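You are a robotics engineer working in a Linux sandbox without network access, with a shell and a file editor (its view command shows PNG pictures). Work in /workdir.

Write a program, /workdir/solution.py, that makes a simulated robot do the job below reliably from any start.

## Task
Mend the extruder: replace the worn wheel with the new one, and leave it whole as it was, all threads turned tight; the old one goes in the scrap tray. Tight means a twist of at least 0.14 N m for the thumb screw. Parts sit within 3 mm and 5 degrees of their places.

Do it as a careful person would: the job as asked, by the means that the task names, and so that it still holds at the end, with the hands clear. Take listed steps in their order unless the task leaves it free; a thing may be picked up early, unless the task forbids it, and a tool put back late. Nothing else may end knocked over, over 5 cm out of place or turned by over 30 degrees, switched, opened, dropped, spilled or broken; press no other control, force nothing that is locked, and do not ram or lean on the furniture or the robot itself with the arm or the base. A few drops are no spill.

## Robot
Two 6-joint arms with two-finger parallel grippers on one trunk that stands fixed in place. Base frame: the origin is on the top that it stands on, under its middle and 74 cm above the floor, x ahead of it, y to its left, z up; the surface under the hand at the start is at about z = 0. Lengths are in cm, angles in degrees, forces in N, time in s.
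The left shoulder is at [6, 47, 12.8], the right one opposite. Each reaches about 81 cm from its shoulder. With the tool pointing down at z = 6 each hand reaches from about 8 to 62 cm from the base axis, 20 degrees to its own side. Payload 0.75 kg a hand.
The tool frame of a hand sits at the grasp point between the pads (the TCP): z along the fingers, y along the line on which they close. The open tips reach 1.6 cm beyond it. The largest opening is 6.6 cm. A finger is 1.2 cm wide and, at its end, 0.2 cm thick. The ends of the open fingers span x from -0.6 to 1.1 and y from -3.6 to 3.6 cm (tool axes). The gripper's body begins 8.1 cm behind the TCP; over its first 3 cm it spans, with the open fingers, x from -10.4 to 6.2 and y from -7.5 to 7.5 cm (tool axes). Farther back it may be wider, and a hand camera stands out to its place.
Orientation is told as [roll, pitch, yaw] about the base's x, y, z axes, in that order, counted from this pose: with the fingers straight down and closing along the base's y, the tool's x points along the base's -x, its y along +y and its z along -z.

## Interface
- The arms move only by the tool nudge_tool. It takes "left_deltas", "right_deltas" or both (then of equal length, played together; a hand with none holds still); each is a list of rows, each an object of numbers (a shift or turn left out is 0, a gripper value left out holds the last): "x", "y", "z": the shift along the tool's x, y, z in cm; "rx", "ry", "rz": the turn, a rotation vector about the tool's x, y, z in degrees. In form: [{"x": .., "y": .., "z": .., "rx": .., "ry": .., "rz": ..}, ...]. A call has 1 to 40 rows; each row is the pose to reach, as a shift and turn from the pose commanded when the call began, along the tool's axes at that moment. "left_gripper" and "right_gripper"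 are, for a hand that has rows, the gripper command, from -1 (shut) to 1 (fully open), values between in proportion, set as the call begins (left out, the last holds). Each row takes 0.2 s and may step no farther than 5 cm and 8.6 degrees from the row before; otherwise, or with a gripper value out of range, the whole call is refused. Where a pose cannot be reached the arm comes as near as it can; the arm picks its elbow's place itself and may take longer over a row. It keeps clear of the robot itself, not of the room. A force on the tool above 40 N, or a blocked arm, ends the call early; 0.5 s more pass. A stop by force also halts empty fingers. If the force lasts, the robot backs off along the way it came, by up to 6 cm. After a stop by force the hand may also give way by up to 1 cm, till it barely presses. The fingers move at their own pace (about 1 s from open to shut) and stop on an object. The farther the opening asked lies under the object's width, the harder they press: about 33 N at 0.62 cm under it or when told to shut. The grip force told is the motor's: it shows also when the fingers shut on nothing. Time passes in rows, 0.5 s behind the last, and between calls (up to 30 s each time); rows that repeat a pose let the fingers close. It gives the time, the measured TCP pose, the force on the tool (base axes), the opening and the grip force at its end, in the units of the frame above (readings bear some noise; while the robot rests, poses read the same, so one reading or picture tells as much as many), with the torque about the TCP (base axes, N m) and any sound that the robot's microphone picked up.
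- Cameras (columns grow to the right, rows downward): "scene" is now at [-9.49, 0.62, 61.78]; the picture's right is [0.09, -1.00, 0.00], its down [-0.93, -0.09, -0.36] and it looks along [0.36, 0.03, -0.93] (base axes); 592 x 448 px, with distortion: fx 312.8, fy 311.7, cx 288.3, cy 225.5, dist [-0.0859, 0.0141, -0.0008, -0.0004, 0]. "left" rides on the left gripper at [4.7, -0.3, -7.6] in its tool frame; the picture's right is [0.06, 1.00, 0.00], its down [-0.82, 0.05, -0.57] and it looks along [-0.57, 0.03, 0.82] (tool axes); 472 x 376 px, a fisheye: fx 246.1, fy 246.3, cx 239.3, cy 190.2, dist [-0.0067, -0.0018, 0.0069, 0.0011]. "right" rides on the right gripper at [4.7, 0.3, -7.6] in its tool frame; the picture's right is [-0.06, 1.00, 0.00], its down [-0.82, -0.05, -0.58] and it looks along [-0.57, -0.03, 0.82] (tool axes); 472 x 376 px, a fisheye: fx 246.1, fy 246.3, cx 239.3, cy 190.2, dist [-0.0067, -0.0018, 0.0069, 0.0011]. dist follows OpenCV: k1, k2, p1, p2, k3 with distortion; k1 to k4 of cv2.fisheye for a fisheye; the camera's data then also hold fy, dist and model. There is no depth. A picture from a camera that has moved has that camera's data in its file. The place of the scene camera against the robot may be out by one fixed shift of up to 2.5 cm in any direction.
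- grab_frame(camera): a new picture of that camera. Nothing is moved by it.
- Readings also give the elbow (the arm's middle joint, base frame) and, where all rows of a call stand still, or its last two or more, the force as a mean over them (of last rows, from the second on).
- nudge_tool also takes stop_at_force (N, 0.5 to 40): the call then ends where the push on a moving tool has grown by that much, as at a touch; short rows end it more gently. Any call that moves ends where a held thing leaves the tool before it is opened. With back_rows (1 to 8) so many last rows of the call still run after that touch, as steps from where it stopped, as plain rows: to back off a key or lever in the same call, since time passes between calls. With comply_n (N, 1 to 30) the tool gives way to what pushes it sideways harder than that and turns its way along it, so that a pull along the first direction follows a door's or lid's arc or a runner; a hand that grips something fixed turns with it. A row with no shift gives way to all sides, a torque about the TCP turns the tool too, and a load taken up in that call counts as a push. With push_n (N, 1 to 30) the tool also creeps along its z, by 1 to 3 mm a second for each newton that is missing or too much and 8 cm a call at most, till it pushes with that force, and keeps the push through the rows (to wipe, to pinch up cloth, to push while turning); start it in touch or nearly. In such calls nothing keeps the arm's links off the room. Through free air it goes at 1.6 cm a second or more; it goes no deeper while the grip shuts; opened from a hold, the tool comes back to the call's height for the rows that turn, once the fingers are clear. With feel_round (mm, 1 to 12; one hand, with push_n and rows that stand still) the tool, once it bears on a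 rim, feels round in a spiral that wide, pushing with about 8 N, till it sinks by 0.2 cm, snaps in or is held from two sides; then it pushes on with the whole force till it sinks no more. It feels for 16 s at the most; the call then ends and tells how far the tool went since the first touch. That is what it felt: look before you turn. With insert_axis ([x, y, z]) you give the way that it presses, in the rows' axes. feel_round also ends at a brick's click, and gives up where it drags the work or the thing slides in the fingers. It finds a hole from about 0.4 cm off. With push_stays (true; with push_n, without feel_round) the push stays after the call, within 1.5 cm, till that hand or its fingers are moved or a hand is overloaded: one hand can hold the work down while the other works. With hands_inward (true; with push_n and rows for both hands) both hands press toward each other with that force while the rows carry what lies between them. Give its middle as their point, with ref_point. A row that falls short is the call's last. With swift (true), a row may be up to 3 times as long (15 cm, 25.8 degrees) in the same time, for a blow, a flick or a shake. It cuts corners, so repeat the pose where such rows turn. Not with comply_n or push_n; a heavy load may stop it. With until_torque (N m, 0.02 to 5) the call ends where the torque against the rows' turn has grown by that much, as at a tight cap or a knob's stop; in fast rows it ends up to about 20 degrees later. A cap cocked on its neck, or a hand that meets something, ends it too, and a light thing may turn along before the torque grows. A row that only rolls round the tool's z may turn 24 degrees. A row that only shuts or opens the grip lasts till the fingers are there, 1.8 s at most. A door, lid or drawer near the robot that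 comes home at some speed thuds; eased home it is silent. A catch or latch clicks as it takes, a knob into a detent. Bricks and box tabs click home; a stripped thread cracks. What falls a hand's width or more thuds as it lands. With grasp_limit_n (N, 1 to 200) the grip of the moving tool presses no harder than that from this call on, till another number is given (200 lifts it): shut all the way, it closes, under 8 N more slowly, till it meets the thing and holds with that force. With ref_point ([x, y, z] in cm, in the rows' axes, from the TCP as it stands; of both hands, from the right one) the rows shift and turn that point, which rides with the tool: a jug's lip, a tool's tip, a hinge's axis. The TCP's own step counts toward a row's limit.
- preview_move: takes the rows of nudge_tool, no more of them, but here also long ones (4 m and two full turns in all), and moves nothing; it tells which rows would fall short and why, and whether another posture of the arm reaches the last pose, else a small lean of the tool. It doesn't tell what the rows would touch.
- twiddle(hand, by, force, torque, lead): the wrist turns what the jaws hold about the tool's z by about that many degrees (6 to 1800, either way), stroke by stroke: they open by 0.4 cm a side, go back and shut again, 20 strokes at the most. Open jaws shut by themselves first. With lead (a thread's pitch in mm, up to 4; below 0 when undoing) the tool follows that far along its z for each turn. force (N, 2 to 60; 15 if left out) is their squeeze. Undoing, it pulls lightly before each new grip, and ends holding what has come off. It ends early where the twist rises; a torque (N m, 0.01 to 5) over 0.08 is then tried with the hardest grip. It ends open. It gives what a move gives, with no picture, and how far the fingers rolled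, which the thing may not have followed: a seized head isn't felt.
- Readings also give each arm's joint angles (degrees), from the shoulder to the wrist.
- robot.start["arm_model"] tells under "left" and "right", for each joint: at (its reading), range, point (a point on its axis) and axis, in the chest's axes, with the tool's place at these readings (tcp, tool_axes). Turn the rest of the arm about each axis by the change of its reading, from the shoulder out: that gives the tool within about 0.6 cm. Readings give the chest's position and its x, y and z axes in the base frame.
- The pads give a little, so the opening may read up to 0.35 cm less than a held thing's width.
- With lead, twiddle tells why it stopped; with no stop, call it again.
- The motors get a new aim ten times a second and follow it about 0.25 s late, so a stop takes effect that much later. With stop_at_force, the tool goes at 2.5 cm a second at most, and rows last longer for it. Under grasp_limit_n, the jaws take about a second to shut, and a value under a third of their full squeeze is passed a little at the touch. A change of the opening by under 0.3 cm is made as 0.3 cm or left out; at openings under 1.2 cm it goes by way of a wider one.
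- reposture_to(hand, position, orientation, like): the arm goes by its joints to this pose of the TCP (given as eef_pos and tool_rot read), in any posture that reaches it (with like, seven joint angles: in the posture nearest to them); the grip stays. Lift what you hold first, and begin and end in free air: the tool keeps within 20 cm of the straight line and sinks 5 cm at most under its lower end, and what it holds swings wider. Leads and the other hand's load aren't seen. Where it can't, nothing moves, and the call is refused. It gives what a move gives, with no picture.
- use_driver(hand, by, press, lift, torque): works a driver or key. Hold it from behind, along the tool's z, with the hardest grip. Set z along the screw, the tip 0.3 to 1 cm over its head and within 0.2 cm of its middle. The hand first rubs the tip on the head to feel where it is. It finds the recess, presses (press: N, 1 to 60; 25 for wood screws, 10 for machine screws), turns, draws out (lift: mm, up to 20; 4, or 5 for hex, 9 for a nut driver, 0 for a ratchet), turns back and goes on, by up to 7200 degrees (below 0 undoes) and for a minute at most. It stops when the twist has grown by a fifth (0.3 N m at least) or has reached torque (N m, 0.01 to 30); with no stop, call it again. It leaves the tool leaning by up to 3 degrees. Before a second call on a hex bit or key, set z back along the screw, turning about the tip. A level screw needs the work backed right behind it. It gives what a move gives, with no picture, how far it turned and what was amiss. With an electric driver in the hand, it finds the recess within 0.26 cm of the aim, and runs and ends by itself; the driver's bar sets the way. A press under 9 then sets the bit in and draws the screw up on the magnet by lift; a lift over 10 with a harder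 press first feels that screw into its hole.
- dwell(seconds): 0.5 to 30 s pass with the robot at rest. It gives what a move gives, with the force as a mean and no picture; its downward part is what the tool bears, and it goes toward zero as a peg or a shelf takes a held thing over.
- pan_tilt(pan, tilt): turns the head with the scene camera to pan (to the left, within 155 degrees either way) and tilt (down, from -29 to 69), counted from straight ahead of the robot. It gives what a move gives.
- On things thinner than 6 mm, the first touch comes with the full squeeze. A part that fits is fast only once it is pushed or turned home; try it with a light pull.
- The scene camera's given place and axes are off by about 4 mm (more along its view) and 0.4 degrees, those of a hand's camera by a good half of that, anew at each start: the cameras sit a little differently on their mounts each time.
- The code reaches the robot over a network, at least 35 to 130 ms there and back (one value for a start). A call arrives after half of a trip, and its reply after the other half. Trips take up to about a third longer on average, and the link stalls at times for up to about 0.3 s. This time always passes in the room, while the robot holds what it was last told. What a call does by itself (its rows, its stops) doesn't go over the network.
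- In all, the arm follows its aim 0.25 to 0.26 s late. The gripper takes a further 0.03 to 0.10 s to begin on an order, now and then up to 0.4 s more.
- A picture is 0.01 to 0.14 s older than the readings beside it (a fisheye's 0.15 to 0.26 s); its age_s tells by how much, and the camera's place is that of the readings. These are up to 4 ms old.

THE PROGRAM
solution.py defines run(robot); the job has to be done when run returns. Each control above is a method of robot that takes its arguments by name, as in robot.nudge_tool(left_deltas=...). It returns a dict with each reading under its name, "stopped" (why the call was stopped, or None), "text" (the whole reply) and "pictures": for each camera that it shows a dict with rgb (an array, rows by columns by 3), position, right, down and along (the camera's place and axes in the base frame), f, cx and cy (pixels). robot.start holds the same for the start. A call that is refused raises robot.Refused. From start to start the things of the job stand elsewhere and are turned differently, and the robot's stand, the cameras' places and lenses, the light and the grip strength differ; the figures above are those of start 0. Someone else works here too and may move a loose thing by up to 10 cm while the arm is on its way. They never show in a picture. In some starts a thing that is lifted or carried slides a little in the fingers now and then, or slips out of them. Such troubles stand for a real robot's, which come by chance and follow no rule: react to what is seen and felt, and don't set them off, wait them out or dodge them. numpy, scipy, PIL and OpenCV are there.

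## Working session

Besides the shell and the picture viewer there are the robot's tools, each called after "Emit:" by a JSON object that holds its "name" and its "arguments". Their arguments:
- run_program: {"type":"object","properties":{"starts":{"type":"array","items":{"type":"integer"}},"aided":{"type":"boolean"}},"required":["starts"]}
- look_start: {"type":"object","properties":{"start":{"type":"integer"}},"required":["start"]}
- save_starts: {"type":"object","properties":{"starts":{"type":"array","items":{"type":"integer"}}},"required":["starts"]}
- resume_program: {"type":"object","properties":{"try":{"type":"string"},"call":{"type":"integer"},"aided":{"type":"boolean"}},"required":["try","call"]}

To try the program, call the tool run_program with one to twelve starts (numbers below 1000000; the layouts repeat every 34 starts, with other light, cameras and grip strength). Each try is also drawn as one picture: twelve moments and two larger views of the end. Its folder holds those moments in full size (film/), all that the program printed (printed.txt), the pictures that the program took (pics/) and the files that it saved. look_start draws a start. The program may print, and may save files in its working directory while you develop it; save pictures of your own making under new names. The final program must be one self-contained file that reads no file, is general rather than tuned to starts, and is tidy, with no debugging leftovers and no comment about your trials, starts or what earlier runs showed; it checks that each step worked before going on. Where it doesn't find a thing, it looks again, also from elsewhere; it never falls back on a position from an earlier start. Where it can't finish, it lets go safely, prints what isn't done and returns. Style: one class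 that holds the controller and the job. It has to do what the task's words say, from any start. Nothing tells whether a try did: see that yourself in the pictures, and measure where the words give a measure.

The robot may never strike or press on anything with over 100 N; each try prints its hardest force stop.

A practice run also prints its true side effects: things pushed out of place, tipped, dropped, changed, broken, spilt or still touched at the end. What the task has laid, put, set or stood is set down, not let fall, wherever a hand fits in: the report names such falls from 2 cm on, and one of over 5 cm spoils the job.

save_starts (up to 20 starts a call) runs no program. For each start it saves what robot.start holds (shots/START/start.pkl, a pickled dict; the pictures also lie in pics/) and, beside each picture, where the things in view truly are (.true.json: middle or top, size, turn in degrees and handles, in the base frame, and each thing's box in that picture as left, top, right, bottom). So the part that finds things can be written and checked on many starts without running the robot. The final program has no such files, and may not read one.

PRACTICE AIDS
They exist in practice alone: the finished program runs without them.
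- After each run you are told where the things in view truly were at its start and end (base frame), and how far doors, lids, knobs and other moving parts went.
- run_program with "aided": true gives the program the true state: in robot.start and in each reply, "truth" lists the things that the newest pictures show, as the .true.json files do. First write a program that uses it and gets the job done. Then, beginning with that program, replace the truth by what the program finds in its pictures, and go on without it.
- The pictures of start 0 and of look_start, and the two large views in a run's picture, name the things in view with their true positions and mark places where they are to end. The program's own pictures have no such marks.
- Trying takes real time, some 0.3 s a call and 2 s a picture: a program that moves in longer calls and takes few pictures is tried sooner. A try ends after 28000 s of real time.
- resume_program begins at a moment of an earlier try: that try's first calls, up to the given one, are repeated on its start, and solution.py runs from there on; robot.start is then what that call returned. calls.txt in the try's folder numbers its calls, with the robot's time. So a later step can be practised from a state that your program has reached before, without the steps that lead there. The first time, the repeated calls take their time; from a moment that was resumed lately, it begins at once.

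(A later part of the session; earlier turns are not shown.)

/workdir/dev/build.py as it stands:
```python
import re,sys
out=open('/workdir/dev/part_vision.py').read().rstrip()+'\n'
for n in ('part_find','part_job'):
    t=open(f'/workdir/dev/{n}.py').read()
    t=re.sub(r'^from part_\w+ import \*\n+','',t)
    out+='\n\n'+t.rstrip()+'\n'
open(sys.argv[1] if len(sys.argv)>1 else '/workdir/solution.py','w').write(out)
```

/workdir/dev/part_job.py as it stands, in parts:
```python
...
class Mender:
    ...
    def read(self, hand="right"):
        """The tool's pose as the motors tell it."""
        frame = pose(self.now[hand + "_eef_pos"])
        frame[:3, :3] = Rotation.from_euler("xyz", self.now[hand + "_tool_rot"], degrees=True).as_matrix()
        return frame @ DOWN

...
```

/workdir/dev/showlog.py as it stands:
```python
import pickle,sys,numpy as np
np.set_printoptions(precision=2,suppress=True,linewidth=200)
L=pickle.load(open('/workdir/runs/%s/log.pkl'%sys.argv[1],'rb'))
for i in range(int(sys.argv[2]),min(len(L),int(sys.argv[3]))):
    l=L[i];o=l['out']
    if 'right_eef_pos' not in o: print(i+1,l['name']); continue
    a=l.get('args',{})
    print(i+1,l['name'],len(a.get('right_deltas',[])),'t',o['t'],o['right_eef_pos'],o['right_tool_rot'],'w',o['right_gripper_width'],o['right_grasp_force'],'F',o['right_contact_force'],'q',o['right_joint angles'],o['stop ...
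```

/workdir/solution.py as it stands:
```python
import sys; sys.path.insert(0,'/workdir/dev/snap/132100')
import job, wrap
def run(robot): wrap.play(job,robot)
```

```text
 394   546 TEXT ['stopped in row 18 (right hand): the torque grew by the amount asked; the commanded pose is now the measured one']
 395   547 stroke False 194 [ 0.    4.55 11.16] F [0.0, -2.1, -3.6] T -0.04 w 1.85 32.8
 415   565 nip 0.03 [-0.02, 0.02, -0.02, 0.04, 0.01, 0.04, 0.04, 0.01, 0.05, 0.01, 0.02, 0.05, -0.03] [ 0.14  4.57 11.23]
 422   579 stroke True 320 [-0.05  4.58 11.46] F [0.1, -3.3, 3.1] T 0.01 w 1.85 33.0
 428   593 TEXT ['stopped in row 25 (right hand): the torque grew by the amount asked; the commanded pose is now the measured one']
 429   594 stroke False 278 [-0.06  4.64 11.38] F [-0.1, -1.5, -5.9] T -0.14 w 1.85 33.1
 449   614 nip 0.32 [0.0, 0.15, 0.27, 0.23, 0.27, 0.3, 0.3, 0.37, 0.09, 0.14, 0.15, 0.13, 0.14] [ 0.18  4.8  11.16]
 450   615 ===== let go
 450   615 ===== take the hand away
The extruder is mended.

start 14: the program ran to its end; ended at 626 s after 450 calls; force stops 0; side effects: none; picture: runs/028_start14/film.png
truly, at the start (base frame, cm): new wheel middle [19.4, 2.2, 0.8], turned -148.0 degrees; reduction gear middle [12.0, -6.0, 7.8], turned -90.0 degrees; extruder bridge middle [12.0, -6.0, 9.1], turned -90.0 degrees; thumb screw middle [12.0, -1.4, 9.6], turned -90.0 degrees; thumb screw middle [12.0, -10.6, 9.6], turned -90.0 degrees; scrap top [12.0, 14.0, 0.4], turned -90.0 degrees; leaflet middle [42.1, -32.0, 13.3], turned 90.0 degrees; leaflet middle [37.0, 20.6, 13.3], turned -99.0 degrees; screw block middle [18.0, -24.0, 0.9], turned -90.0 degrees; scrap tray middle [12.0, 14.0, 1.3], turned -90.0 degrees; thumb nut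 middle [64.0, -24.5, 0.7], turned 90.0 degrees; output flange middle [67.5, 9.0, 2.3], turned 90.0 degrees; ring roller middle [69.5, -29.5, 0.7], turned 90.0 degrees; ring roller middle [69.5, -34.0, 0.7], turned 90.0 degrees
truly, at the end (base frame, cm): new wheel middle [12.0, -6.0, 6.2], turned 77.0 degrees; reduction gear middle [12.0, -6.0, 7.8], turned -91.0 degrees; extruder bridge middle [12.0, -6.0, 9.1], turned -90.0 degrees; thumb screw middle [12.0, -1.4, 9.6], turned -9.0 degrees; thumb screw middle [12.0, -10.6, 9.6], turned -14.0 degrees; worn wheel middle [12.3, 13.8, 1.2], turned -90.0 degrees; scrap top [12.2, 13.6, 0.4], turned -90.0 degrees; leaflet middle [37.0, 20.6, 13.3], turned -99.0 degrees; screw block middle [18.0, -24.0, 0.9], turned -90.0 degrees; leaflet middle [42.1, -32.0, 13.3], turned 90.0 degrees; scrap tray middle [12.2, 13.6, 1.3], turned -90.0 degrees
.05] F [0.3 2.1 5.7]
 312   411 press -> True
 313   412   step [-0.01 -0.04  8.72] miss [ 0.02 -0.01 -0.28] F [-0.7 -1.2  6.4]
 314   413   step [0.   0.04 8.68] miss [ 0.01 -0.08 -0.26] F [-0.3 -1.3 17.8]
 314   413 press -> False
 315   414 let go bridge [0.   0.04 8.68]
 316   415 ===== tighten the first screw
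 318   416 orient [-0.01 -4.44 14.35] err [-1.66  0.45 -0.59  0.92 -1.11  1.7 ] fit 0.97 320
 321   418 orient [ 0.07 -4.59 12.16] err [-1.69  0.5  -0.73  1.   -0.81  1.67] fit 0.97 294
 333   437 stroke True 320 [-0.02 -4.58 11.56] F [0.7, 1.9, 6.0] T 0.03 w 1.82 32.8
 337   450 stroke True 319 [-0.03 -4.68 11.4 ] F [0.1, 1.4, 9.6] T 0.07 w 1.86 32.7
 343   464 stroke True 319 [-0.06 -4.67 11.31] F [-1.1, 2.2, -0.6] T 0.04 w 1.82 33.3
 347   476 stroke True 320 [-0.01 -4.66 11.19] F [0.3, -1.3, 1.8] T 0.04 w 1.82 32.8
 350   486 TEXT ['stopped in row 12 (right hand): the torque grew by the amount asked; the commanded pose is now the measured one']
 351   487 stroke False 127 [-0.05 -4.58 11.2 ] F [0.2, -1.5, 2.4] T -0.04 w 1.82 33.3
 371   505 nip 0.12 [0.0, 0.04, 0.03, 0.04, 0.05, 0.05, 0.04, 0.03, 0.05, 0.08, 0.11, 0.12, 0.14] [ 0.06 -4.52 11.32]
 374   510 TEXT ['stopped in row 3 (right hand): the torque grew by the amount asked; the commanded pose is now the measured one']
 375   511 stroke False 5 [ 0.05 -4.54 11.25] F [-0.5, 2.0, -0.9] T -0.12 w 1.82 33.2
 393   528 nip 0.34 [0.05, 0.18, 0.19, 0.26, 0.26, 0.3, 0.24, 0.24, 0.33, 0.33, 0.37, 0.28, 0.3] [-0.09 -4.62 11.21]
 394   529 ===== tighten the second screw
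 398   533 orient [-0.23  4.56 15.51] err [-1.47  0.6  -0.93  1.15 -0.73  1.94] fit 0.99 212
 401   536 orient [-0.09  4.62 11.89] err [-1.45  0.7  -1.09  1.16 -0.66  1.99] fit 0.98 190
 407   549 stroke True 319 [-0.02  4.54 11.34] F [0.4, 2.8, -0.1] T 0.07 w 1.82 33.0
 411   562 stroke True 320 [-0.01  4.53 11.41] F [-0.4, 3.7, -0.8] T 0.07 w 1.86 33.6
 418   577 stroke True 320 [ 0.01  4.71 11.44] F [0.3, -5.8, 1.0] T 0.01 w 1.82 33.1
 424   592 stroke True 319 [ 0.03  4.52 11.35] F [-1.5, 0.7, 4.0] T 0.02 w 1.86 33.5
 428   603 TEXT ['stopped in row 17 (right hand): the torque grew by the amount asked; the commanded pose is now the measured one']
 429   604 stroke False 183 [-0.01  4.67 11.48] F [0.4, 0.6, 1.2] T -0.17 w 1.86 33.7
 447   620 nip 0.31 [0.03, 0.2, 0.23, 0.29, 0.3, 0.23, 0.21, 0.14, 0.25, 0.35, 0.33, 0.26, 0.21] [-0.    4.66 11.32]
 448   621 ===== let go
 448   621 ===== take the hand away
The extruder is mended.

start 15: the program ran to its end; ended at 593 s after 445 calls; force stops 0; side effects: none; picture: runs/028_start15/film.png
truly, at the start (base frame, cm): new wheel middle [22.3, -8.6, 0.8], turned 160.0 degrees; reduction gear middle [12.0, -6.0, 7.8], turned -90.0 degrees; extruder bridge middle [12.0, -6.0, 9.1], turned -90.0 degrees; thumb screw middle [12.0, -1.4, 9.6], turned -90.0 degrees; thumb screw middle [12.0, -10.6, 9.6], turned -90.0 degrees; scrap top [12.0, 14.0, 0.4], turned -90.0 degrees; leaflet middle [38.4, 15.9, 13.3], turned -93.0 degrees; leaflet middle [42.1, -32.0, 13.3], turned 90.0 degrees; screw block middle [18.0, -24.0, 0.9], turned -90.0 degrees; scrap tray middle [12.0, 14.0, 1.3], turned -90.0 degrees; thumb nut middle [64.0, -24.5, 0.7], turned 90.0 degrees; thumb nut middle [64.0, -29.5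, 0.7], turned 90.0 degrees; thumb nut middle [64.0, -34.5, 0.7], turned 90.0 degrees; thick ball bearing middle [66.5, -18.5, 0.4], turned 90.0 degrees
truly, at the end (base frame, cm): new wheel middle [12.0, -6.0, 6.2], turned 161.0 degrees; reduction gear middle [12.0, -6.0, 7.8], turned -90.0 degrees; extruder bridge middle [12.0, -6.0, 9.1], turned -90.0 degrees; thumb screw middle [12.0, -1.4, 9.6], turned -8.0 degrees; thumb screw middle [12.0, -10.6, 9.6], turned -6.0 degrees; worn wheel middle [11.9, 13.9, 1.2], turned -92.0 degrees; scrap top [11.9, 13.4, 0.4], turned -90.0 degrees; leaflet middle [38.4, 15.9, 13.3], turned -93.0 degrees; leaflet middle [42.1, -32.0, 13.3], turned 90.0 degrees; screw block middle [18.0, -24.0, 0.9], turned -90.0 degrees; scrap tray middle [11.9, 13.4, 1.3], turned -90.0 degrees
TRUE [ 0.  -0.1 10.3] -90.0 1
 320   399   step [0.01 0.03 9.85] miss [-0.01 -0.02 -0.11] F [ 2.1  4.5 -0.1]
 321   400   step [0.01 0.02 9.58] miss [-0.01 -0.01 -0.03] F [0.5 1.2 1. ]
 322   401   step [ 0.   -0.01  9.32] miss [-0.    0.01 -0.04] F [-0.2  0.2  0.4]
 323   402   step [ 0.   -0.    8.98] miss [-0.   -0.01  0.04] F [ 0.  -1.8  2.1]
 324   403   step [0.01 0.   8.74] miss [-0.01 -0.   -0.06] F [-0.9 -2.  11.4]
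 324   403 press -> True
 325   404   step [-0.    0.    8.74] miss [ 0.01  0.01 -0.3 ] F [-0.5 -4.1 16.5]
 325   404 press -> False
 326   405 let go bridge [-0.    0.    8.74]
 327   406 ===== tighten the first screw
 329   408 orient [-0.05 -4.3  14.39] err [ 2.09  0.58 -0.25 -1.13 -0.25 -1.27] fit 0.98 327
 332   410 orient [ 0.03 -4.63 11.83] err [ 2.07  0.66 -0.36 -1.16 -0.05 -1.18] fit 0.98 294
 341   425 stroke True 320 [-0.04 -4.52 11.45] F [0.4, -1.7, 0.8] T 0.04 w 1.84 32.7
 346   438 stroke True 319 [-0.02 -4.57 11.26] F [-0.1, 3.2, 6.7] T -0.01 w 1.84 32.7
 351   451 stroke True 319 [-0.03 -4.55 11.56] F [0.0, 0.8, -0.5] T 0.0 w 1.84 32.9
 356   464 stroke True 320 [-0.03 -4.67 11.31] F [-1.0, 1.0, 6.2] T 0.02 w 1.84 33.8
 360   474 TEXT ['stopped in row 17 (right hand): the torque grew by the amount asked; the commanded pose is now the measured one']
 361   475 stroke False 185 [ 0.05 -4.57 11.38] F [-0.1, -0.5, -0.5] T -0.19 w 1.84 32.8
 379   490 nip 0.31 [0.02, 0.21, 0.26, 0.34, 0.32, 0.28, 0.24, 0.19, 0.16, 0.26, 0.36, 0.29, 0.24] [-0.01 -4.6  11.23]
 380   492 ===== tighten the second screw
 384   495 orient [ 0.04  4.46 15.49] err [ 1.72  0.51 -0.16 -1.09 -0.32 -1.74] fit 0.98 211
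 388   499 orient [-0.03  4.71 11.76] err [ 1.68  0.64 -0.35 -1.12 -0.28 -1.68] fit 0.99 183
 398   515 stroke True 320 [ 0.03  4.55 11.54] F [-0.6, -0.3, 2.8] T 0.02 w 1.84 33.2
 405   530 stroke True 320 [-0.03  4.57 11.39] F [0.6, 2.0, 4.5] T 0.01 w 1.84 32.8
 410   543 stroke True 319 [-0.    4.78 11.4 ] F [-0.4, -7.2, 1.7] T 0.06 w 1.84 32.2
 416   557 stroke True 320 [ 0.03  4.51 11.43] F [1.4, 8.0, 1.0] T 0.05 w 1.84 33.3
 421   568 TEXT ['stopped in row 16 (right hand): the torque grew by the amount asked; the commanded pose is now the measured one']
 422   569 stroke False 177 [-0.04  4.61 11.33] F [0.6, 1.3, 0.4] T -0.14 w 1.84 33.3
 442   586 nip 0.32 [0.0, 0.21, 0.21, 0.29, 0.3, 0.37, 0.28, 0.26, 0.21, 0.19, 0.25, 0.32, 0.35] [ 0.05  4.8  11.23]
 443   588 ===== let go
 443   588 ===== take the hand away
The extruder is mended.

start 16: the program ran to its end; ended at 621 s after 451 calls; force stops 0; side effects: none; picture: runs/028_start16/film.png
truly, at the start (base frame, cm): new wheel middle [28.3, -1.4, 0.8], turned -118.0 degrees; reduction gear middle [12.0, -6.0, 7.8], turned -90.0 degrees; extruder bridge middle [12.0, -6.0, 9.1], turned -90.0 degrees; thumb screw middle [12.0, -1.4, 9.6], turned -90.0 degrees; thumb screw middle [12.0, -10.6, 9.6], turned -90.0 degrees; scrap top [12.0, 14.0, 0.4], turned -90.0 degrees; leaflet middle [42.1, -32.0, 13.3], turned 90.0 degrees; leaflet middle [35.4, 23.7, 13.3], turned -80.0 degrees; screw block middle [18.0, -24.0, 0.9], turned -90.0 degrees; scrap tray middle [12.0, 14.0, 1.3], turned -90.0 degrees; thumb nut middle [64.0, -24.5, 0.7], turned 90.0 degrees; thick ball bearing middle [66.5, -18.5, 0.4], turned 90.0 degrees; ring roller middle [69.5, -29.5, 0.7], turned 90.0 degrees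; ring roller middle [69.5, -34.0, 0.7], turned 90.0 degrees
truly, at the end (base frame, cm): new wheel middle [12.0, -6.0, 6.2], turned 137.0 degrees; reduction gear middle [12.0, -6.0, 7.8], turned -90.0 degrees; extruder bridge middle [12.0, -6.0, 9.1], turned -90.0 degrees; thumb screw middle [12.0, -1.4, 9.6], turned -67.0 degrees; thumb screw middle [12.0, -10.6, 9.6], turned 21.0 degrees; worn wheel middle [11.7, 13.6, 1.2], turned -90.0 degrees; scrap top [11.9, 13.3, 0.4], turned -90.0 degrees; leaflet middle [35.4, 23.7, 13.3], turned -80.0 degrees; leaflet middle [42.1, -32.0, 13.3], turned 90.0 degrees; screw block middle [18.0, -24.0, 0.9], turned -90.0 degrees; scrap tray middle [11.9, 13.3, 1.3], turned -90.0 degrees
12] F [-0.1  2.8  3.6]
 302   395   step [0.04 0.13 8.77] miss [-0.04 -0.12 -0.15] F [0.8 1.3 6.6]
 302   395 press -> True
 303   396   step [0.03 0.14 8.72] miss [ 0.01 -0.   -0.25] F [-0.6  0.  14.1]
 303   396 press -> False
 304   397 let go bridge [0.03 0.14 8.72]
 305   398 ===== tighten the first screw
 307   400 orient [-0.07 -4.57 14.48] err [ 1.66  0.5  -1.11 -1.77 -1.18 -0.76] fit 0.96 321
 311   403 orient [-0.05 -4.7  11.78] err [ 1.7   0.47 -0.97 -1.71 -1.09 -0.8 ] fit 0.95 292
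 318   417 stroke True 320 [-0.04 -4.58 11.6 ] F [0.2, -4.4, -0.3] T 0.03 w 1.84 33.0
 322   429 stroke True 320 [-0.03 -4.47 11.55] F [0.2, -1.6, 3.6] T 0.01 w 1.86 32.7
 327   442 stroke True 319 [-0.03 -4.56 11.27] F [-0.5, 3.6, -0.5] T 0.05 w 1.84 32.9
 331   454 stroke True 319 [ 0.01 -4.58 11.16] F [0.1, 2.5, 2.0] T 0.0 w 1.84 32.9
 334   462 TEXT ['stopped in row 5 (right hand): the torque grew by the amount asked; the commanded pose is now the measured one']
 335   463 stroke False 49 [-0.06 -4.56 11.17] F [-0.8, -0.9, -0.6] T -0.01 w 1.84 33.2
 355   482 nip 0.07 [0.02, 0.06, 0.07, 0.08, 0.04, 0.04, 0.04, 0.04, 0.07, 0.06, 0.02, 0.05, 0.05] [ 0.04 -4.39 11.24]
 361   492 TEXT ['stopped in row 13 (right hand): the torque grew by the amount asked; the commanded pose is now the measured one']
 362   493 stroke False 144 [-0.03 -4.55 11.45] F [-0.7, -0.4, -0.7] T -0.12 w 1.84 32.5
 381   510 nip 0.30 [0.02, 0.19, 0.2, 0.2, 0.21, 0.26, 0.23, 0.29, 0.27, 0.33, 0.29, 0.27, 0.17] [ 0.01 -4.44 11.22]
 382   511 ===== tighten the second screw
 386   515 orient [ 0.2   4.41 15.55] err [ 1.22  0.54 -1.19 -1.58 -1.13 -1.19] fit 0.98 215
 390   518 orient [-0.13  4.66 11.76] err [ 1.29  0.57 -1.19 -1.59 -1.34 -1.26] fit 0.99 185
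 401   537 stroke True 319 [ 0.09  4.47 11.5 ] F [1.5, 6.8, 0.1] T 0.03 w 1.84 33.3
 408   552 stroke True 320 [-0.05  4.64 11.28] F [0.9, -0.2, 2.6] T 0.05 w 1.86 32.4
 414   567 stroke True 319 [ 0.06  4.61 11.57] F [0.0, 6.7, 0.2] T 0.03 w 1.86 33.4
 421   582 stroke True 320 [ 0.03  4.59 11.22] F [-0.1, 0.0, 4.7] T 0.04 w 1.86 32.8
 427   596 TEXT ['stopped in row 21 (right hand): the torque grew by the amount asked; the commanded pose is now the measured one']
 428   597 stroke False 238 [ 0.11  4.71 11.28] F [0.4, 2.9, 3.4] T -0.15 w 1.86 33.1
 448   615 nip 0.33 [-0.05, 0.2, 0.19, 0.16, 0.22, 0.25, 0.32, 0.37, 0.31, 0.32, 0.3, 0.24, 0.19] [ 0.01  4.65 11.11]
 449   616 ===== let go
 449   616 ===== take the hand away
The extruder is mended.
```

```bash
cd /workdir; for d in runs/028*; do echo "== $d"; grep -E "^[a-z].*: |thud|heard|left the" $d/printed.txt | cut -c1-160; grep -E "sight new wheel" $d/printed.txt | cut -c1-130; done
```

```text
== runs/028_start10
  19    28 sight new wheel 0.92 [11.4  -3.99  0.  ] TRUE [11.3 -4.   0. ] -116.0 0
 207   313 sight new wheel 0.85 [11.6  -3.59  0.  ] TRUE [11.3 -4.   0. ] -116.0 0
== runs/028_start11
  19    26 sight new wheel 0.47 [ 7.29 -5.02  0.  ] TRUE [ 7.7 -5.   0. ] -100.0 0
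 195   281 sight new wheel 0.86 [ 7.69 -4.82  0.  ] TRUE [ 7.7 -5.   0. ] -100.0 0
== runs/028_start12
  19    27 sight new wheel 0.78 [5.84 8.7  0.  ] TRUE [5.7 8.5 0. ] -179.0 0
 202   303 sight new wheel 0.91 [5.64 8.9  0.  ] TRUE [5.7 8.5 0. ] -179.0 0
== runs/028_start13
  19    27 sight new wheel 0.93 [ 7.71 11.9   0.  ] TRUE [ 7.5 11.7  0. ] -22.0 0
 197   298 sight new wheel 0.90 [ 7.71 11.7   0.  ] TRUE [ 7.5 11.7  0. ] -22.0 0
== runs/028_start14
  19    26 sight new wheel 0.92 [7.48 8.24 0.  ] TRUE [7.4 8.2 0. ] -148.0 0
 202   307 sight new wheel 0.95 [7.48 8.04 0.  ] TRUE [7.4 8.2 0. ] -148.0 0
== runs/028_start15
  19    25 sight new wheel 0.83 [10.25 -2.52  0.  ] TRUE [10.3 -2.6  0. ] 160.0 0
 200   293 sight new wheel 0.88 [10.45 -2.32  0.  ] TRUE [10.3 -2.6  0. ] 160.0 0
== runs/028_start16
  19    28 sight new wheel 0.67 [15.98  4.82  0.  ] TRUE [16.3  4.6  0. ] -118.0 0
 191   293 sight new wheel 0.91 [16.18  5.02  0.  ] TRUE [16.3  4.6  0. ] -118.0 0
== runs/028_start2
  18    24 sight new wheel 0.67 [ -7.05 -10.72   0.  ] TRUE [ -6.8 -11.    0. ] -164.0 0
 192   282 sight new wheel 0.81 [ -7.25 -10.72   0.  ] TRUE [ -6.8 -11.    0. ] -164.0 0
== runs/028_start6
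 146   252 TEXT ['stopped in row 3 (right hand): the held thing left the tool; the commanded pose is now the measured one']
take off the gear: stopped in row 3 (right hand): the held thing left the tool; the commanded pose is now the measured one
  19    28 sight new wheel 0.66 [ 8.53 -2.63  0.  ] TRUE [ 8.8 -2.6  0. ] -151.0 0
 188   306 sight new wheel 0.91 [ 8.94 -2.23  0.  ] TRUE [ 8.8 -2.6  0. ] -151.0 0
== runs/028_start7
fit the new wheel: the fingers missed the new wheel
  19    27 sight new wheel 0.40 [6.32 5.22 0.  ] TRUE [5.5 5.1 0. ] -166.0 0
 198   314 sight new wheel 0.58 [  4.77 -13.19   0.  ] TRUE [5.5 5.1 0. ] -166.0 0
 203   321 sight new wheel 0.30 [5.52 6.01 0.  ] TRUE [5.5 5.1 0. ] -166.0 0
 208   328 sight new wheel 0.60 [5.52 5.21 0.  ] TRUE [5.5 5.1 0. ] -166.0 0
 224   342 sight new wheel 0.58 [5.52 5.21 0.  ] TRUE [5.5 5.1 0. ] -166.0 0
== runs/028_start8
  19    25 sight new wheel 0.97 [ 5.69 10.3   0.  ] TRUE [ 5.6 10.   0. ] 151.0 0
 183   276 sight new wheel 0.89 [ 5.89 10.1   0.  ] TRUE [ 5.6 10.   0. ] 151.0 0
== runs/028_start9
  18    24 sight new wheel 0.98 [-12.43  -5.23   0.  ] TRUE [-12.2  -5.3   0. ] -153.0 0
 192   286 sight new wheel 0.91 [-12.43  -5.23   0.  ] TRUE [-12.2  -5.3   0. ] -153.0 0
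```

```bash
cd /workdir; grep -A22 "===== take off the gear" runs/028_start6/printed.txt | cut -c1-170; python3 dev/showlog.py 028_start6 136 147;  grep -E "sight gear" runs/028_start6/printed.txt; echo; grep -A32 "===== fit the new" runs/028_start7/printed.txt | cut -c1-170
```

```text
 128   231 ===== take off the gear
 130   233 orient [-0.69  0.2  15.28] err [ 1.86 -0.05 -0.12 -0.89  0.98 -1.61] fit 0.99 263
 132   235 orient [-0.11  0.47 12.65] err [ 1.88 -0.09 -0.06 -0.9   0.94 -1.61] fit 0.99 236
 137   241 close gear 1.68 32.8 moved [-0.    0.06  0.06] F [ 0.13  2.62 -0.47]
 138   242   step [ 0.01 -0.01  7.73] miss [-0.01  0.    0.07] F [ 0.5  0.  -2.7]
 139   243   step [-0.    0.    8.43] miss [ 0.01 -0.01  0.1 ] F [ 0.6 -0.5 -3.4]
 140   244   step [-0.03  0.04  9.29] miss [ 0.04 -0.03 -0.06] F [-0.1  1.1 -2.7]
 141   245   step [-0.01  0.04 10.14] miss [ 0.01 -0.02 -0.05] F [-0.6 -0.3 -1.9]
 142   245 choose [ 22.01 -13.58   2.47] yaw 90 axis [ 0.    0.01 -1.  ] cost 11.0 clear 1.8
 146   252 TEXT ['stopped in row 3 (right hand): the held thing left the tool; the commanded pose is now the measured one']
take off the gear: stopped in row 3 (right hand): the held thing left the tool; the commanded pose is now the measured one
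 147   254 ===== put the worn wheel in the tray
 149   256 orient [-0.06 -0.29 15.6 ] err [ 1.87 -0.07 -0.13 -0.86  1.   -1.63] fit 0.99 246
 151   257 orient [ 0.02  0.65 13.02] err [ 1.9  -0.02 -0.19 -0.95  1.03 -1.61] fit 0.99 219
 155   262 close worn wheel 1.34 33.0 moved [ 0.04 -0.02  0.04] F [ 0.57  4.78 -0.06]
 156   264   step [0.01 0.04 6.19] miss [-0.01 -0.05  0.01] F [-0.2 -0.6 -3.7]
 157   265   step [0.03 0.05 6.95] miss [-0.03 -0.05  0.04] F [-0.4 -2.8 -3.4]
 158   266   step [0.03 0.07 7.81] miss [-0.03 -0.06 -0.06] F [-0.6 -2.9 -3.3]
 159   267   step [0.   0.05 8.55] miss [ 0.   -0.05  0.06] F [ 0.1 -1.3 -4.3]
 160   268   step [0.01 0.14 9.58] miss [-0.01 -0.12 -0.23] F [ 1.3  1.7 -3. ]
 161   269   step [ 0.    0.03 10.49] miss [ 0.   -0.02 -0.11] F [ 0.3  0.2 -2.9]
 163   270 sight tray 0.23 [ 0.28 20.63  0.  ] TRUE [ 0.   20.    0.05] -90.0 0
 165   272 sight tray 0.23 [ 0.3  23.03  0.  ] TRUE [ 0.   20.    0.05] -90.0 0
137 nudge_tool 2 t 240.9 [11.58, -5.26, 9.38] [0.7, -1.2, 86.6] w 1.68 32.8 F [0.0, 3.0, -0.5] q [82.0, 15.5, 0.0, 95.6, 0.8, 67.9, -4.9] 
138 nudge_tool 2 t 242.0 [11.59, -5.26, 10.11] [0.7, -1.1, 86.6] w 1.68 32.6 F [0.5, 0.0, -2.7] q [82.0, 15.1, 0.0, 94.7, 0.8, 69.2, -4.9] 
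139 nudge_tool 2 t 243.1 [11.57, -5.24, 10.81] [0.7, -0.9, 86.6] w 1.68 33.3 F [0.6, -0.5, -3.4] q [82.1, 14.7, 0.0, 93.8, 0.8, 70.7, -4.9] 
140 nudge_tool 2 t 244.2 [11.54, -5.22, 11.67] [0.7, -1.4, 86.6] w 1.68 33.5 F [-0.1, 1.1, -2.7] q [82.1, 14.0, 0.0, 93.1, 0.8, 71.6, -4.8] 
141 nudge_tool 2 t 245.3 [11.56, -5.23, 12.52] [0.6, -1.6, 86.6] w 1.68 32.8 F [-0.6, -0.3, -1.9] q [82.1, 13.4, 0.0, 92.3, 0.8, 72.8, -4.8] 
142 preview
143 nudge_tool 2 t 246.8 [11.66, -5.38, 14.08] [0.8, -0.1, 86.6] w 1.68 32.9 F [0.0, -2.1, -1.7] q [81.9, 13.4, 0.0, 89.3, 0.8, 77.4, -5.0] 
144 nudge_tool 6 t 248.7 [23.06, -13.24, 14.16] [1.5, 0.2, 86.6] w 1.68 32.9 F [2.4, 4.4, 0.9] q [62.5, 6.2, 0.0, 98.9, 1.3, 75.8, -24.4] 
145 nudge_tool 5 t 250.3 [23.06, -13.58, 5.39] [0.5, -1.7, 86.4] w 1.68 32.6 F [-0.7, 0.4, 2.0] q [62.3, 10.9, 0.0, 110.8, 1.4, 57.0, -24.9] 
146 nudge_tool 3 t 251.8 [23.11, -13.77, 3.25] [0.3, -1.5, 86.6] w 0.0 26.1 F [0.4, 0.8, 1.8] q [62.3, 13.0, 0.0, 112.6, 1.0, 53.2, -25.0] stopped in row 3 (right hand): the held thing left the tool; the commanded pose is now the measured one
147 nudge_tool 6 t 253.6 [23.04, -13.93, 14.31] [1.0, -0.2, 86.8] w 0.0 25.5 F [-0.3, 0.2, -3.1] q [62.2, 4.6, 0.0, 100.7, 1.0, 74.9, -24.9] 
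 239   359 sight gear 0.84 [12.1  -8.45  0.  ] TRUE [11.7 -8.3  0. ] -90.0 0
 243   365 sight gear 0.94 [11.9  -7.85  0.  ] TRUE [11.7 -8.3  0. ] -90.0 0

 192   306 ===== fit the new wheel
 193   306 choose [18.99 -0.6   2.24] yaw 180 axis [-0.26  0.   -0.97] cost 10.5 clear 1.2
 198   314 sight new wheel 0.58 [  4.77 -13.19   0.  ] TRUE [5.5 5.1 0. ] -166.0 0
 199   314 choose [ 17.32 -18.71   2.2 ] yaw 105 axis [ 0.  0. -1.] cost 0.5 clear 0.3
 203   321 sight new wheel 0.30 [5.52 6.01 0.  ] TRUE [5.5 5.1 0. ] -166.0 0
 204   321 choose [17.91  0.12  2.2 ] yaw -165 axis [ 0.  0. -1.] cost 3.5 clear 0.5
 208   328 sight new wheel 0.60 [5.52 5.21 0.  ] TRUE [5.5 5.1 0. ] -166.0 0
 210   330 refine new wheel [5.54 5.17 0.  ] 105.0 0.86 31 in hand [0.15 0.11 7.37] was [0.14 0.07 7.37] TRUE [5.5 5.1 0. ] -166.0 0
 212   331 refine new wheel [5.6  5.21 0.  ] 105.0 0.56 20 in hand [0.25 0.06 4.45] was [0.18 0.08 4.45] TRUE [5.5 5.1 0. ] -166.0 0
 214   334   step [5.17 5.28 2.39] miss [ 0.14 -0.15 -0.28] F [-0.1  1.1 13.3]
 214   334 press -> False
 216   335 refine new wheel [5.95 5.25 0.82] 105.0 0.44 16 in hand [ 0.61 -0.09  2.02] was [ 0.26 -0.14  2.03] TRUE [5.5 5.1 0. ] -166.0 0
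 218   336 refine new wheel [5.93 5.28 0.82] 105.0 0.50 18 in hand [0.3  0.01 2.34] was [0.31 0.05 2.34] TRUE [5.5 5.1 0. ] -166.0 0
 220   339 close new wheel 2.39 0.0 moved [0.11 0.13 0.23] F [ 0.17  0.24 -1.84]
fit the new wheel: the fingers missed the new wheel
 222   341 choose [18.32 -0.61  3.02] yaw -165 axis [ 0.  0. -1.] cost 3.5 clear 0.8
 224   342 sight new wheel 0.58 [5.52 5.21 0.  ] TRUE [5.5 5.1 0. ] -166.0 0
 226   344 refine new wheel [5.75 5.25 0.82] 105.0 0.89 32 in hand [0.32 0.36 7.19] was [0.09 0.34 7.18] TRUE [5.5 5.1 0. ] -166.0 0
 228   346 refine new wheel [5.92 5.25 0.82] 105.0 0.67 24 in hand [0.55 0.14 4.46] was [0.39 0.09 4.46] TRUE [5.5 5.1 0. ] -166.0 0
 230   348   step [5.63 5.11 3.15] miss [-0.01  0.06  0.06] F [-0.5 -1.5  1.3]
 231   349   step [5.65 5.22 2.71] miss [-0.03 -0.05  0.14] F [-0.8 -4.   1.2]
 232   350   step [5.69 5.25 2.47] miss [-0.06 -0.08 -0.06] F [-0.3  1.3  0.9]
 233   351   step [5.64 5.06 2.15] miss [-0.01  0.11  0.01] F [0.6 0.5 2.1]
 234   352   step [5.63 5.12 1.66] miss [-0.    0.05  0.19] F [-1.  -5.   0.8]
 235   353   step [5.61 5.19 1.6 ] miss [ 0.02 -0.02 -0.24] F [-1.3  0.2 16.4]
 235   353 press -> False
 237   355 refine new wheel [5.6  5.18 0.02] 105.0 0.56 20 in hand [-0.06 -0.02  1.98] was [0.26 0.   1.98] TRUE [5.5 5.1 0. ] -166.0 0
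 240   357 refine new wheel [5.6  5.14 0.02] 105.0 0.47 17 in hand [0.35 0.01 2.25] was [ 0.36 -0.03  2.25] TRUE [5.5 5.1 0. ] -166.0 0
 241   359 close new wheel 1.33 33.2 moved [-0.01 -0.09  0.06] F [ 0.51  1.61 -0.73]
 242   359 refine new wheel [5.64 5.07 0.02] 105.0 0.48 13 in hand [ 0.41 -0.01  2.31] was [ 0.38 -0.09  2.31] TRUE [5.5 5.  0. ] -166.0 0
 243   359 choose [12.67 -5.38 11.5 ] yaw 89 axis [-0.01 -0.   -1.  ] cost 0.0 clear 0.5
 248   367 orient [ 0.07  0.1  14.3 ] err [ 0.34  0.28 -0.68 -0.12 -2.18 -0.09] fit 0.99 235 load [ 0.06 -0.38 12.01] TRUE [ 0.1 -0.3 12. ] 89.0 1
 251   369 orient [ 0.1  0.4 12.6] err [ 0.36  0.27 -0.7  -0.1  -2.15 -0.08] fit 0.98 230 load [ 0.09 -0.   10.29] TRUE [ 0.1  0.  10.3] 89.0 1
```

```bash
cd /workdir; python3 dev/build.py; python3 -c "
import ast;ast.parse(open('solution.py').read())"; wc solution.py
```

```text
 1050  5892 49724 solution.py
```

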